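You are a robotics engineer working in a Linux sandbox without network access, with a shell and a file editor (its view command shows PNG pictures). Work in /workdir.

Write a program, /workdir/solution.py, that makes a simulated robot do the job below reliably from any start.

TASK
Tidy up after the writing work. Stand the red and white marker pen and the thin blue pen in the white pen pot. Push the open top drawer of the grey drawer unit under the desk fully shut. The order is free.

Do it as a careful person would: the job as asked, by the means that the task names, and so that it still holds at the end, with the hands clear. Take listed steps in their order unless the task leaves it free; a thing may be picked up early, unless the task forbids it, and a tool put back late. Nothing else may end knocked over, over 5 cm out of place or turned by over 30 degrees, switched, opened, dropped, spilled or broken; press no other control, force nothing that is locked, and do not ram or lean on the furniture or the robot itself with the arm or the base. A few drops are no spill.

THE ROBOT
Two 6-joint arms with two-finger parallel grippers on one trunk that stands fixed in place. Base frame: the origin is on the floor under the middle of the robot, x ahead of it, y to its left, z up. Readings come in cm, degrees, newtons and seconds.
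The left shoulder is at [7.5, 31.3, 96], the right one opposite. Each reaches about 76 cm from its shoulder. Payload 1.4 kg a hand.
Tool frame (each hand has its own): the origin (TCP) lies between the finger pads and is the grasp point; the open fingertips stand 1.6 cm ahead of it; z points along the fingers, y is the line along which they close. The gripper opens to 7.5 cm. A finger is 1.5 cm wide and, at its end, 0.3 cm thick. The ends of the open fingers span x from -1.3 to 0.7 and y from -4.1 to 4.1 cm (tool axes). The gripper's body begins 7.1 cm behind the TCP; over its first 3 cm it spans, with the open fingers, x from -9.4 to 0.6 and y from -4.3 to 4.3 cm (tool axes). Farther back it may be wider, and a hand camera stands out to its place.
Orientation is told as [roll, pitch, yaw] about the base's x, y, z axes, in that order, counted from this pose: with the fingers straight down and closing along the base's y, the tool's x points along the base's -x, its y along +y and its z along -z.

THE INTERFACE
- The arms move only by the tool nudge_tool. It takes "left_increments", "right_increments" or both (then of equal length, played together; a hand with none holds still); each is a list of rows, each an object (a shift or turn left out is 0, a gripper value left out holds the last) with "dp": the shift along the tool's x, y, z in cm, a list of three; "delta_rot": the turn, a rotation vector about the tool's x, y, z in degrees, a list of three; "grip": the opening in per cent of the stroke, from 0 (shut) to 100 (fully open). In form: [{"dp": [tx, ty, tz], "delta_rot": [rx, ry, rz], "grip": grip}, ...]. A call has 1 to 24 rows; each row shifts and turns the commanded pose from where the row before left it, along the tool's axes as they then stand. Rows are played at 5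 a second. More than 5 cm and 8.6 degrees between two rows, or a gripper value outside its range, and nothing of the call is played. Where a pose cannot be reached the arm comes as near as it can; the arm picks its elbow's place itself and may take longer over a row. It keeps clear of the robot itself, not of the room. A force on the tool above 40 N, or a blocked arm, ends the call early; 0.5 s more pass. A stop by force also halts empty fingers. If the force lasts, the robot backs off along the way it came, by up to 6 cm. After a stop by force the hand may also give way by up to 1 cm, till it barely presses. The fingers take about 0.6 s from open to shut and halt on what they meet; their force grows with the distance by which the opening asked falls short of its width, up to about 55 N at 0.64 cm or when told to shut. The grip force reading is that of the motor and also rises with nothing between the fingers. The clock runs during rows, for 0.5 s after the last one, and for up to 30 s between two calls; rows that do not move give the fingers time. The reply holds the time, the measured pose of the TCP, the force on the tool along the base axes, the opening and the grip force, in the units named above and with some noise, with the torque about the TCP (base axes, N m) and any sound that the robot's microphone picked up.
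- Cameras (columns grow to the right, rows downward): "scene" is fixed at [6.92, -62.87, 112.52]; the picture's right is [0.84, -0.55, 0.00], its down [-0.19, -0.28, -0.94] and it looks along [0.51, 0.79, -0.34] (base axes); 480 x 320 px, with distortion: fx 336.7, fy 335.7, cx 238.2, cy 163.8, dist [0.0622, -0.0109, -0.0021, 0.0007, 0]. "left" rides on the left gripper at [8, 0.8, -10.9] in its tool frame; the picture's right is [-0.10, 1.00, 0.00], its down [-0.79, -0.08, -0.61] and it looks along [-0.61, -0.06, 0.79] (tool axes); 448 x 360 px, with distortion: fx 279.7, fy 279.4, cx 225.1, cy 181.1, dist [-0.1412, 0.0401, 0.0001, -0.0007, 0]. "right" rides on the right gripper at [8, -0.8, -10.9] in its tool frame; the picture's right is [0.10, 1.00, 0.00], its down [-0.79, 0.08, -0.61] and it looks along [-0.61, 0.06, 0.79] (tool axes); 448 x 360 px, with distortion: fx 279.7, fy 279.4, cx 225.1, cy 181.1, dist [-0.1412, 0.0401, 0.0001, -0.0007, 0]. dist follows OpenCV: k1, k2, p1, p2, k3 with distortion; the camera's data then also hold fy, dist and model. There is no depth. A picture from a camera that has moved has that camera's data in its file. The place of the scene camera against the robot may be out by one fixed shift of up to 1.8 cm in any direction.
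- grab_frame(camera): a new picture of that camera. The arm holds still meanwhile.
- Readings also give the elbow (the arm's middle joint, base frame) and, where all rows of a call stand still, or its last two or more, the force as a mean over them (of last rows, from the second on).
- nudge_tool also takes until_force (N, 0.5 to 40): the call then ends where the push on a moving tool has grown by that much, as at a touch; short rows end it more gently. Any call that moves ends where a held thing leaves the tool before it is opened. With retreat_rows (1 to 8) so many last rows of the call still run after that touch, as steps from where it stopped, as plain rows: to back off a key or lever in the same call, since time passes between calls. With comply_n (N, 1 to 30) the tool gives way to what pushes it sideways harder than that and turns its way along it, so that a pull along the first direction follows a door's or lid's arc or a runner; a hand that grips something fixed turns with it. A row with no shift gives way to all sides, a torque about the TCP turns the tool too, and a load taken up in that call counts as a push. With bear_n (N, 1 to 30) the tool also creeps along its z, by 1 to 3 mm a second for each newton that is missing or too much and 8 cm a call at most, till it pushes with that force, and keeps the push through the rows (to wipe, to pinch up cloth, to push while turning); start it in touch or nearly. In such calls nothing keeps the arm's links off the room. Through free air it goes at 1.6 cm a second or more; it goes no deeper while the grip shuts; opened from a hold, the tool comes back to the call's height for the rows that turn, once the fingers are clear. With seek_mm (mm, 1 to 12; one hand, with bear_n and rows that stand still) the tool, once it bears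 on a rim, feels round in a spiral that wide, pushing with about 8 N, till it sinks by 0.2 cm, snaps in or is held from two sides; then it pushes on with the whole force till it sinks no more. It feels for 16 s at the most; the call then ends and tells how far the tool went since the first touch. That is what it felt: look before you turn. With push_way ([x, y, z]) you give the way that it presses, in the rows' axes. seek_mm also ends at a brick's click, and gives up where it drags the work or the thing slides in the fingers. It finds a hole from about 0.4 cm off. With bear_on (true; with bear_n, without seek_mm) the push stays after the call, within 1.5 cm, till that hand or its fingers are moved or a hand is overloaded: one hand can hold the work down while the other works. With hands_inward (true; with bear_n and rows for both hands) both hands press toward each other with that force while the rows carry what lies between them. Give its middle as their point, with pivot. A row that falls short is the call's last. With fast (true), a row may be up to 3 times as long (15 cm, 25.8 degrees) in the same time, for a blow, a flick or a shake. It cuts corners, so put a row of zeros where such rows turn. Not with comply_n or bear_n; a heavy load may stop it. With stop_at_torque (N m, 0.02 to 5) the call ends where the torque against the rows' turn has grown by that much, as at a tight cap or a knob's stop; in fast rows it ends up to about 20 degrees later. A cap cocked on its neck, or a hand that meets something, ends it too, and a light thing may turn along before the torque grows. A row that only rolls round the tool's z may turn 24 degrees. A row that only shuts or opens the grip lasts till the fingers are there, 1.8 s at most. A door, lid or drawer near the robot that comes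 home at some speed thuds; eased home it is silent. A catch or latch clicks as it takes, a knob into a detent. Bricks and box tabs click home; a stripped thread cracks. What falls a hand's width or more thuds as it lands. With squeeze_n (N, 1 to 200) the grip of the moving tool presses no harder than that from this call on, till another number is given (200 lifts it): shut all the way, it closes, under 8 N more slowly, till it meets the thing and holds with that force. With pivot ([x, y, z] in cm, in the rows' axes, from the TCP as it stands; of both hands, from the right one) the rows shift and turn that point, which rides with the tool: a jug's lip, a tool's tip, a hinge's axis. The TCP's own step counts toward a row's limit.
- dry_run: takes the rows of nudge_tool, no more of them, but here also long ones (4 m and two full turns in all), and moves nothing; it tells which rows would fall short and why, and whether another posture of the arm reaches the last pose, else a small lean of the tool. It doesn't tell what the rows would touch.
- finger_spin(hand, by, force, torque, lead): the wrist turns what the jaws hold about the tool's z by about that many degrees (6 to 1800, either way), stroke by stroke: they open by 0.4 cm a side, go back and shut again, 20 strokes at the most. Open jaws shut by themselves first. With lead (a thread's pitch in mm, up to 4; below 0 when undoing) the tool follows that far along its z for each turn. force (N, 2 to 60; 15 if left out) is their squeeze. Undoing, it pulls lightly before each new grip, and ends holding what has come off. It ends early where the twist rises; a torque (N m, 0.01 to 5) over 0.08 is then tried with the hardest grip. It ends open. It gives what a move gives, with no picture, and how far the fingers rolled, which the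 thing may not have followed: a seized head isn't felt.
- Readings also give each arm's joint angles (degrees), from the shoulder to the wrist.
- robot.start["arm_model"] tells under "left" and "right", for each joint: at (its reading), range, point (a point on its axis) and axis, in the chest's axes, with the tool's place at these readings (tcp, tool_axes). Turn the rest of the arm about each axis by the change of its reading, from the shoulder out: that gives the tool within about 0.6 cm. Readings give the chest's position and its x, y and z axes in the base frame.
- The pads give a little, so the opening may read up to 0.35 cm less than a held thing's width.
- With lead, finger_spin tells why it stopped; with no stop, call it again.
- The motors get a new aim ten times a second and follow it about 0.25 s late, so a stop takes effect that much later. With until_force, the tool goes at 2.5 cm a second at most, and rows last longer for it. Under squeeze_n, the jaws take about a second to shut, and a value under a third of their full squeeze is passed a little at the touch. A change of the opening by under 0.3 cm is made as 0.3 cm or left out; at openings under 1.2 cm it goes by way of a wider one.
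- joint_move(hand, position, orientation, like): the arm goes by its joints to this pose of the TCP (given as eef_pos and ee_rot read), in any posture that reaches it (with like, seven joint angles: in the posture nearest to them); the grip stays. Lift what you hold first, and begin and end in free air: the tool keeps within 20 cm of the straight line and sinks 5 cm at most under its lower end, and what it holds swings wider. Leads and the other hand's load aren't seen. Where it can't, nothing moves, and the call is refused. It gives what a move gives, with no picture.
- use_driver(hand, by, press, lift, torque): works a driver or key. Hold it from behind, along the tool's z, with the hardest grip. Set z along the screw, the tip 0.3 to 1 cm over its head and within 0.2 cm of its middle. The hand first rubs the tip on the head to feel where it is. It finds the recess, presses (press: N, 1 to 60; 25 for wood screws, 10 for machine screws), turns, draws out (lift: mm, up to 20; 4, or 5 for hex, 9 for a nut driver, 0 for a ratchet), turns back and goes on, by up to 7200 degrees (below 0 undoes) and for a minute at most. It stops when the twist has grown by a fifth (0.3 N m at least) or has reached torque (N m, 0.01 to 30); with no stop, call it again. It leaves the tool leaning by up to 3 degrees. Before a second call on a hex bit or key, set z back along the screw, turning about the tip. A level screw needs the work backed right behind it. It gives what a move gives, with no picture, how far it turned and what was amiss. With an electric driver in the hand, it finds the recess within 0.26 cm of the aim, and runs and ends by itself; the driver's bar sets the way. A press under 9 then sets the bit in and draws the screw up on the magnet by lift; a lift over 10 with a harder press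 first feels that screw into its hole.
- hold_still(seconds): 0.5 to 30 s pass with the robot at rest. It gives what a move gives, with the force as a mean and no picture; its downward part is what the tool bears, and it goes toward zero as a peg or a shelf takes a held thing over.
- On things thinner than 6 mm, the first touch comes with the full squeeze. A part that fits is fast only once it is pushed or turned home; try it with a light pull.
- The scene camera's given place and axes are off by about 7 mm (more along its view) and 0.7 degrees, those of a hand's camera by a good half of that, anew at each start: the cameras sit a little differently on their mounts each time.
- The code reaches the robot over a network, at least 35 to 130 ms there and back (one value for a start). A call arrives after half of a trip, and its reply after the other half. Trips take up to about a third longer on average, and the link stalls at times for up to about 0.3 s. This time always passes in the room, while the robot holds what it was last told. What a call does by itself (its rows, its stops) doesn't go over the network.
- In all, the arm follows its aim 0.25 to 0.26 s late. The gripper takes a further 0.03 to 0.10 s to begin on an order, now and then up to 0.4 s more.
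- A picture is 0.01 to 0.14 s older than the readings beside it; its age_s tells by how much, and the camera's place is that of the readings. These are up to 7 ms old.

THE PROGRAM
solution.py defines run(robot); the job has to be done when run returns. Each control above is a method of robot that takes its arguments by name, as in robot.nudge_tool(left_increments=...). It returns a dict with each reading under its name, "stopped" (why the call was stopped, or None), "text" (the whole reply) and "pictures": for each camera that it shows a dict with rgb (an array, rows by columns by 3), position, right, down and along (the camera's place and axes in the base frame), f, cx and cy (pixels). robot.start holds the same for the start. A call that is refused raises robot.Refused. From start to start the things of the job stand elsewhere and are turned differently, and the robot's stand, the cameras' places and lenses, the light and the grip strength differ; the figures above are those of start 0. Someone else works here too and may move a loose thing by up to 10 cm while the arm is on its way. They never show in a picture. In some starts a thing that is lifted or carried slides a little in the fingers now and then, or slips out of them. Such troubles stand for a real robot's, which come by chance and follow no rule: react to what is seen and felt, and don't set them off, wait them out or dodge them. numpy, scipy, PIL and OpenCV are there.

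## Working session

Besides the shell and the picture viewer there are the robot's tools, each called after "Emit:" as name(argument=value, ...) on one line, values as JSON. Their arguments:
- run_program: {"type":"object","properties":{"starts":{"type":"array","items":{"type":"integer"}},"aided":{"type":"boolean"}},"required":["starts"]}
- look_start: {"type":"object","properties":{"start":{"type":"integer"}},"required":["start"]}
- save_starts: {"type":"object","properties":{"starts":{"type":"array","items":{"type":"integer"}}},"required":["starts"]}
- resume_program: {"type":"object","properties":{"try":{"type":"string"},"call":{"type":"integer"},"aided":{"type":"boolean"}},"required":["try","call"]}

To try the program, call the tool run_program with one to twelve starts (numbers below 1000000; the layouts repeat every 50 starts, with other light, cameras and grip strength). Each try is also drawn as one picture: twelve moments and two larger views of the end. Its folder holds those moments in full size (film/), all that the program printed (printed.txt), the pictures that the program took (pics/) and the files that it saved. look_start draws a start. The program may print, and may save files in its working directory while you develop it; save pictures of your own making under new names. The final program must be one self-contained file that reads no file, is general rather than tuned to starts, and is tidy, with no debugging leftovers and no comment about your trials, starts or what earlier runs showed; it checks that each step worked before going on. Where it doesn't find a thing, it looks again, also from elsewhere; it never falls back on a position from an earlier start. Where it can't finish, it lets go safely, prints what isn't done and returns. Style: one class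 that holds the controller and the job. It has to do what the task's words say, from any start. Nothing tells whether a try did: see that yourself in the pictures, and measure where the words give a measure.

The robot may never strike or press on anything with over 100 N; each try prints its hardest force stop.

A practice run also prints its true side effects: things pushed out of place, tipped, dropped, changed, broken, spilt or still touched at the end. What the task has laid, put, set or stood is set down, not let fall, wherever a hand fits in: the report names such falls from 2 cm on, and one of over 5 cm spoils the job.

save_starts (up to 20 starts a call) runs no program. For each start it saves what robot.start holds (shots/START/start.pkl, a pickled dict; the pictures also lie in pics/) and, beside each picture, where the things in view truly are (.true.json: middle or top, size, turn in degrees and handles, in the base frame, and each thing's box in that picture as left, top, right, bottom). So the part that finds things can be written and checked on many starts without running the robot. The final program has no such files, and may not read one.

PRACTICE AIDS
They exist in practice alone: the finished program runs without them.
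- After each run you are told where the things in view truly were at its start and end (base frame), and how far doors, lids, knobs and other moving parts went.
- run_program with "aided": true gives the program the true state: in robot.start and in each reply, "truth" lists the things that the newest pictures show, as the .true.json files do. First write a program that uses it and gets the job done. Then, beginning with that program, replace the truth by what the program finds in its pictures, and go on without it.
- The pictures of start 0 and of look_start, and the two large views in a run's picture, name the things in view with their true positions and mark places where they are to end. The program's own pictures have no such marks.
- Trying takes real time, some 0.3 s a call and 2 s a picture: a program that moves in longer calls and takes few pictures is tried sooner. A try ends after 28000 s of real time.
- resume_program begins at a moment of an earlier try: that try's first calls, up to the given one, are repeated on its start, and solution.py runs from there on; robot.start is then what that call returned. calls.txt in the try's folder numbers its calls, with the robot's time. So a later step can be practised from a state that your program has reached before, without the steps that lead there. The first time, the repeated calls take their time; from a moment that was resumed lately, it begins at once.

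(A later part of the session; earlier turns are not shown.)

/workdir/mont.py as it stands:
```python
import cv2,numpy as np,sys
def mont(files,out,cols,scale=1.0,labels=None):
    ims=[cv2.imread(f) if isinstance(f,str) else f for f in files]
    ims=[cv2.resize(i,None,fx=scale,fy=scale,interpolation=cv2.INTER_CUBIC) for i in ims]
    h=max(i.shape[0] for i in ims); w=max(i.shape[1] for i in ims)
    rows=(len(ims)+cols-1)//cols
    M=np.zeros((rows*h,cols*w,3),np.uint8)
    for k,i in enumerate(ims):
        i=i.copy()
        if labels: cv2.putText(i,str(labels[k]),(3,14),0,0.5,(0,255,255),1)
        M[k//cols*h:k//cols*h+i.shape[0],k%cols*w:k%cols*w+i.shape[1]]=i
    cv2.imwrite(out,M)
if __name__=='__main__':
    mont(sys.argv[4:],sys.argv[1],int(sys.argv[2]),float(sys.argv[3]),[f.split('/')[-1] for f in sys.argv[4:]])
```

Emit:
run_program(starts=[0,1,2,11,16,29,32,34])

```text
start 0: the program ran to its end; ended at 51 s after 28 calls; force stops 0; side effects: none; picture: runs/005_start0/film.png
truly, at the start (base frame, cm): marker pen middle [50.8, 30.8, 76.9], turned 23.0 degrees; pen pot middle [59.6, 2.6, 80.9], turned -84.0 degrees; pen middle [66.1, -9.1, 76.5], turned -17.0 degrees; top drawer unit drawer middle [51.3, -1.0, 50.3], slid to 28.0 (shut 0.0, open 45.5); bench video light middle [36.0, -64.6, 99.7], turned -36.0 degrees; water bottle middle [81.0, -22.0, 86.6], turned -90.0 degrees; lid middle [81.0, -22.0, 97.0], turned -90.0 degrees
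truly, at the end (base frame, cm): marker pen middle [50.8, 30.8, 76.9], turned 23.0 degrees; pen pot middle [59.6, 2.6, 80.9], turned -84.0 degrees; pen middle [66.1, -9.1, 76.5], turned -17.0 degrees; top drawer unit drawer middle [51.3, -1.0, 50.3], slid to 28.0 (shut 0.0, open 45.5); bench video light middle [36.0, -64.6, 99.7], turned -36.0 degrees; memory stick cap middle [73.9, 20.3, 76.5], turned -85.0 degrees; lid middle [81.0, -22.0, 97.0], turned -90.0 degrees
truly, parts that move: top drawer unit drawer slides from 0 (shut) to 455 (open) mm: 280 at the start, 280 to 280 on the way, 280 at the end
{'stopped': None, 'text': 'every row is in reach', 'every row is in reach': '', 'pictures': {}}

start 1: the program ran to its end; ended at 47 s after 28 calls; force stops 0; side effects: none; picture: runs/005_start1/film.png
truly, at the start (base frame, cm): marker pen middle [45.7, 13.1, 76.9], turned -86.0 degrees; pen pot middle [53.2, -6.1, 80.9], turned -166.0 degrees; pen middle [55.1, -17.5, 76.5], turned 25.0 degrees; top drawer unit drawer middle [51.3, -1.0, 50.3], slid to 28.0 (shut 0.0, open 45.5); bench video light middle [36.0, -64.6, 99.7], turned -36.0 degrees; memory stick cap middle [73.9, 20.3, 76.5], turned -85.0 degrees; memory stick cap middle [73.9, 15.8, 76.5], turned -85.0 degrees; memory stick middle [76.2, 20.5, 76.5], turned -85.0 degrees; memory stick middle [76.2, 16.0, 76.5], turned -85.0 degrees; water bottle middle [81.0, -22.0, 86.6], turned -90.0 degrees; lid middle [81.0, -22.0, 97.0], turned -90.0 degrees; cd case middle [82.0, 32.0, 76.5], turned -91.0 degrees; music disc middle [82.5, 32.0, 76.5], turned -91.0 degrees; cd case lid middle [82.7, 32.0, 76.9], turned to -0.0 degrees (shut 0.0, open 175.0)
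truly, at the end (base frame, cm): marker pen middle [45.7, 13.1, 76.9], turned -86.0 degrees; pen pot middle [53.2, -6.1, 80.9], turned -166.0 degrees; pen middle [55.1, -17.5, 76.5], turned 25.0 degrees; top drawer unit drawer middle [51.3, -1.0, 50.3], slid to 28.0 (shut 0.0, open 45.5); bench video light middle [36.0, -64.6, 99.7], turned -36.0 degrees; lid middle [81.0, -22.0, 97.0], turned -90.0 degrees; memory stick cap middle [73.9, 20.3, 76.5], turned -85.0 degrees
truly, parts that move: top drawer unit drawer slides from 0 (shut) to 455 (open) mm: 280 at the start, 280 to 280 on the way, 280 at the end; cd case lid turns from 0 (shut) to 175 (open) degrees: -0 at the start, -0 to -0 on the way, -0 at the end
{'stopped': None, 'text': 'every row is in reach', 'every row is in reach': '', 'pictures': {}}

start 2: the program ran to its end; ended at 47 s after 28 calls; force stops 0; side effects: none; picture: runs/005_start2/film.png
truly, at the start (base frame, cm): marker pen middle [60.2, 11.4, 76.9], turned -96.0 degrees; pen pot middle [70.2, 6.2, 80.9], turned 160.0 degrees; pen middle [63.2, -14.1, 76.5], turned -98.0 degrees; top drawer unit drawer middle [56.3, -1.0, 50.3], slid to 28.0 (shut 0.0, open 45.5); bench video light middle [41.0, -64.6, 99.7], turned -36.0 degrees; memory stick cap middle [78.9, 20.3, 76.5], turned -85.0 degrees; memory stick cap middle [78.9, 15.8, 76.5], turned -85.0 degrees; memory stick middle [81.2, 20.5, 76.5], turned -85.0 degrees
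truly, at the end (base frame, cm): marker pen middle [60.2, 11.4, 76.9], turned -96.0 degrees; pen pot middle [70.2, 6.2, 80.9], turned 160.0 degrees; pen middle [63.2, -14.1, 76.5], turned -98.0 degrees; top drawer unit drawer middle [56.3, -1.0, 50.3], slid to 28.0 (shut 0.0, open 45.5); bench video light middle [41.0, -64.6, 99.7], turned -36.0 degrees
truly, parts that move: top drawer unit drawer slides from 0 (shut) to 455 (open) mm: 280 at the start, 280 to 280 on the way, 280 at the end
{'stopped': None, 'text': 'every row is in reach', 'every row is in reach': '', 'pictures': {}}

start 11: the program ran to its end; ended at 47 s after 28 calls; force stops 0; side effects: none; picture: runs/005_start11/film.png
truly, at the start (base frame, cm): marker pen middle [46.4, 28.0, 76.9], turned 37.0 degrees; pen pot middle [59.9, 7.5, 80.9], turned 61.0 degrees; pen middle [54.0, -15.0, 76.5], turned -12.0 degrees; top drawer unit drawer middle [46.3, -1.0, 50.3], slid to 28.0 (shut 0.0, open 45.5); memory stick cap middle [68.9, 20.3, 76.5], turned -85.0 degrees; memory stick cap middle [68.9, 15.8, 76.5], turned -85.0 degrees; memory stick middle [71.2, 20.5, 76.5], turned -85.0 degrees; memory stick middle [71.2, 16.0, 76.5], turned -85.0 degrees; water bottle middle [76.0, -22.0, 86.6], turned -90.0 degrees; bench video light middle [31.0, -64.6, 99.7], turned -36.0 degrees; lid middle [76.0, -22.0, 97.0], turned -90.0 degrees; cd case middle [77.0, 32.0, 76.5], turned -91.0 degrees; cd case lid middle [77.7, 32.0, 76.9], turned to -0.0 degrees (shut 0.0, open 175.0); mug middle [73.0, 5.0, 80.7], turned -70.0 degrees; cd case middle [73.5, 53.0, 76.5], turned -87.0 degrees; cd case lid middle [74.2, 53.0, 76.9], turned to -0.0 degrees (shut 0.0, open 175.0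)
truly, at the end (base frame, cm): marker pen middle [46.4, 28.0, 76.9], turned 37.0 degrees; pen pot middle [59.9, 7.5, 80.9], turned 61.0 degrees; pen middle [54.0, -15.0, 76.5], turned -12.0 degrees; top drawer unit drawer middle [46.3, -1.0, 50.3], slid to 28.0 (shut 0.0, open 45.5); lid middle [76.0, -22.0, 97.0], turned -90.0 degrees; memory stick cap middle [68.9, 20.3, 76.5], turned -85.0 degrees; memory stick cap middle [68.9, 15.8, 76.5], turned -85.0 degrees; water bottle middle [76.0, -22.0, 86.6], turned -90.0 degrees; memory stick middle [71.2, 20.5, 76.5], turned -85.0 degrees; bench video light middle [31.0, -64.6, 99.7], turned -36.0 degrees; memory stick middle [71.2, 16.0, 76.5], turned -85.0 degrees
truly, parts that move: top drawer unit drawer slides from 0 (shut) to 455 (open) mm: 280 at the start, 280 to 280 on the way, 280 at the end; cd case lid turns from 0 (shut) to 175 (open) degrees: -0 at the start, -0 to -0 on the way, -0 at the end; cd case lid turns from 0 (shut) to 175 (open) degrees: -0 at the start, -0 to -0 on the way, -0 at the end
{'stopped': None, 'text': 'every row is in reach', 'every row is in reach': '', 'pictures': {}}

start 16: the program ran to its end; ended at 49 s after 28 calls; force stops 0; side effects: none; picture: runs/005_start16/film.png
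truly, at the start (base frame, cm): marker pen middle [60.1, 31.2, 76.9], turned 148.0 degrees; pen pot middle [70.7, 5.3, 80.9], turned 16.0 degrees; pen middle [63.3, -6.0, 76.5], turned 20.0 degrees; top drawer unit drawer middle [56.3, -1.0, 50.3], slid to 28.0 (shut 0.0, open 45.5); bench video light middle [41.0, -64.6, 99.7], turned -36.0 degrees
truly, at the end (base frame, cm): marker pen middle [60.1, 31.2, 76.9], turned 148.0 degrees; pen pot middle [70.7, 5.3, 80.9], turned 16.0 degrees; pen middle [63.3, -6.0, 76.5], turned 20.0 degrees; top drawer unit drawer middle [56.3, -1.0, 50.3], slid to 28.0 (shut 0.0, open 45.5); bench video light middle [41.0, -64.6, 99.7], turned -36.0 degrees
truly, parts that move: top drawer unit drawer slides from 0 (shut) to 455 (open) mm: 280 at the start, 280 to 280 on the way, 280 at the end
{'stopped': None, 'text': 'every row is in reach', 'every row is in reach': '', 'pictures': {}}

start 29: the program ran to its end; ended at 48 s after 28 calls; force stops 0; side effects: none; picture: runs/005_start29/film.png
truly, at the start (base frame, cm): marker pen middle [57.4, 3.6, 76.9], turned -86.0 degrees; pen pot middle [45.5, 8.2, 80.9], turned 40.0 degrees; pen middle [50.6, -17.1, 76.5], turned 48.0 degrees; top drawer unit drawer middle [46.3, -6.0, 50.3], slid to 28.0 (shut 0.0, open 45.5); memory stick cap middle [68.9, 15.3, 76.5], turned -85.0 degrees; water bottle middle [76.0, -27.0, 86.6], turned -90.0 degrees; memory stick cap middle [68.9, 10.8, 76.5], turned -85.0 degrees; memory stick middle [71.2, 15.5, 76.5], turned -85.0 degrees; lid middle [76.0, -27.0, 97.0], turned -90.0 degrees; cd case middle [77.0, 27.0, 76.5], turned -91.0 degrees; memory stick middle [71.2, 11.0, 76.5], turned -85.0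 degrees; cd case middle [73.5, 48.0, 76.5], turned -87.0 degrees; cd case lid middle [77.7, 27.0, 76.9], turned to -0.0 degrees (shut 0.0, open 175.0); cd case lid middle [74.2, 48.0, 76.9], turned to -0.0 degrees (shut 0.0, open 175.0); bench video light middle [31.0, -69.6, 99.7], turned -36.0 degrees; mug middle [73.0, 0.0, 80.7], turned -70.0 degrees
truly, at the end (base frame, cm): marker pen middle [57.4, 3.6, 76.9], turned -86.0 degrees; pen pot middle [45.5, 8.2, 80.9], turned 40.0 degrees; pen middle [50.6, -17.1, 76.5], turned 48.0 degrees; top drawer unit drawer middle [46.3, -6.0, 50.3], slid to 28.0 (shut 0.0, open 45.5); lid middle [76.0, -27.0, 97.0], turned -90.0 degrees; water bottle middle [76.0, -27.0, 86.6], turned -90.0 degrees; memory stick cap middle [68.9, 15.3, 76.5], turned -85.0 degrees; memory stick cap middle [68.9, 10.8, 76.5], turned -85.0 degrees; memory stick middle [71.2, 15.5, 76.5], turned -85.0 degrees
truly, parts that move: top drawer unit drawer slides from 0 (shut) to 455 (open) mm: 280 at the start, 280 to 280 on the way, 280 at the end; cd case lid turns from 0 (shut) to 175 (open) degrees: -0 at the start, -0 to -0 on the way, -0 at the end; cd case lid turns from 0 (shut) to 175 (open) degrees: -0 at the start, -0 to -0 on the way, -0 at the end; cd case lid turns from 0 (shut) to 175 (open) degrees: -0 at the start, -0 to -0 on the way, -0 at the end
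{'stopped': None, 'text': 'every row is in reach', 'every row is in reach': '', 'pictures': {}}

start 32: the program ran to its end; ended at 48 s after 28 calls; force stops 0; side effects: none; picture: runs/005_start32/film.png
truly, at the start (base frame, cm): marker pen middle [54.6, 23.1, 76.9], turned 91.0 degrees; pen pot middle [63.9, 3.1, 80.9], turned 141.0 degrees; pen middle [70.5, -11.9, 76.5], turned 116.0 degrees; top drawer unit drawer middle [56.3, -6.0, 50.3], slid to 28.0 (shut 0.0, open 45.5); bench video light middle [41.0, -69.6, 99.7], turned -36.0 degrees; memory stick cap middle [78.9, 15.3, 76.5], turned -85.0 degrees
truly, at the end (base frame, cm): marker pen middle [54.6, 23.1, 76.9], turned 91.0 degrees; pen pot middle [63.9, 3.1, 80.9], turned 141.0 degrees; pen middle [70.5, -11.9, 76.5], turned 116.0 degrees; top drawer unit drawer middle [56.3, -6.0, 50.3], slid to 28.0 (shut 0.0, open 45.5)
truly, parts that move: top drawer unit drawer slides from 0 (shut) to 455 (open) mm: 280 at the start, 280 to 280 on the way, 280 at the end
{'stopped': None, 'text': 'every row is in reach', 'every row is in reach': '', 'pictures': {}}

start 34: the program ran to its end; ended at 48 s after 28 calls; force stops 0; side effects: none; picture: runs/005_start34/film.png
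truly, at the start (base frame, cm): marker pen middle [52.4, 22.9, 76.9], turned -28.0 degrees; pen pot middle [53.0, -4.2, 80.9], turned 158.0 degrees; pen middle [54.9, -27.3, 76.5], turned 82.0 degrees; top drawer unit drawer middle [51.3, -11.0, 50.3], slid to 28.0 (shut 0.0, open 45.5); memory stick cap middle [73.9, 10.3, 76.5], turned -85.0 degrees; water bottle middle [81.0, -32.0, 86.6], turned -90.0 degrees; cd case middle [78.5, 43.0, 76.5], turned -87.0 degrees; lid middle [81.0, -32.0, 97.0], turned -90.0 degrees; cd case lid middle [79.2, 43.0, 76.9], turned to -0.0 degrees (shut 0.0, open 175.0); memory stick middle [76.2, 10.5, 76.5], turned -85.0 degrees; memory stick cap middle [73.9, 5.8, 76.5], turned -85.0 degrees; eraser middle [58.2, -20.9, 49.6], turned -109.0 degrees; cd case middle [82.0, 22.0, 76.5], turned -91.0 degrees
truly, at the end (base frame, cm): marker pen middle [52.4, 22.9, 76.9], turned -28.0 degrees; pen pot middle [53.0, -4.2, 80.9], turned 158.0 degrees; pen middle [54.9, -27.3, 76.5], turned 82.0 degrees; top drawer unit drawer middle [51.3, -11.0, 50.3], slid to 28.0 (shut 0.0, open 45.5); lid middle [81.0, -32.0, 97.0], turned -90.0 degrees
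truly, parts that move: top drawer unit drawer slides from 0 (shut) to 455 (open) mm: 280 at the start, 280 to 280 on the way, 280 at the end; cd case lid turns from 0 (shut) to 175 (open) degrees: -0 at the start, -0 to -0 on the way, -0 at the end
{'stopped': None, 'text': 'every row is in reach', 'every row is in reach': '', 'pictures': {}}
```

```bash
cd /workdir; python3 -c "
import pickle,numpy as np
from mont import *
ims=[]
for s in (32,29):
    L=pickle.load(open(f'runs/005_start{s}/log.pkl','rb')); ims+=[l[2]['pictures'][l[1]]['rgb'][::-1,::-1,::-1] for l in L[:12]]
mont(ims,'v/a.png',6,.7)
ims=[]
for s in (0,1,2,11,16,34):
    L=pickle.load(open(f'runs/005_start{s}/log.pkl','rb')); ims+=[l[2]['pictures'][l[1]]['rgb'][::-1,::-1,::-1] for l in (L[0],L[6])]
mont(ims,'v/b.png',4,.85)
"
```

```text
(no output)
```

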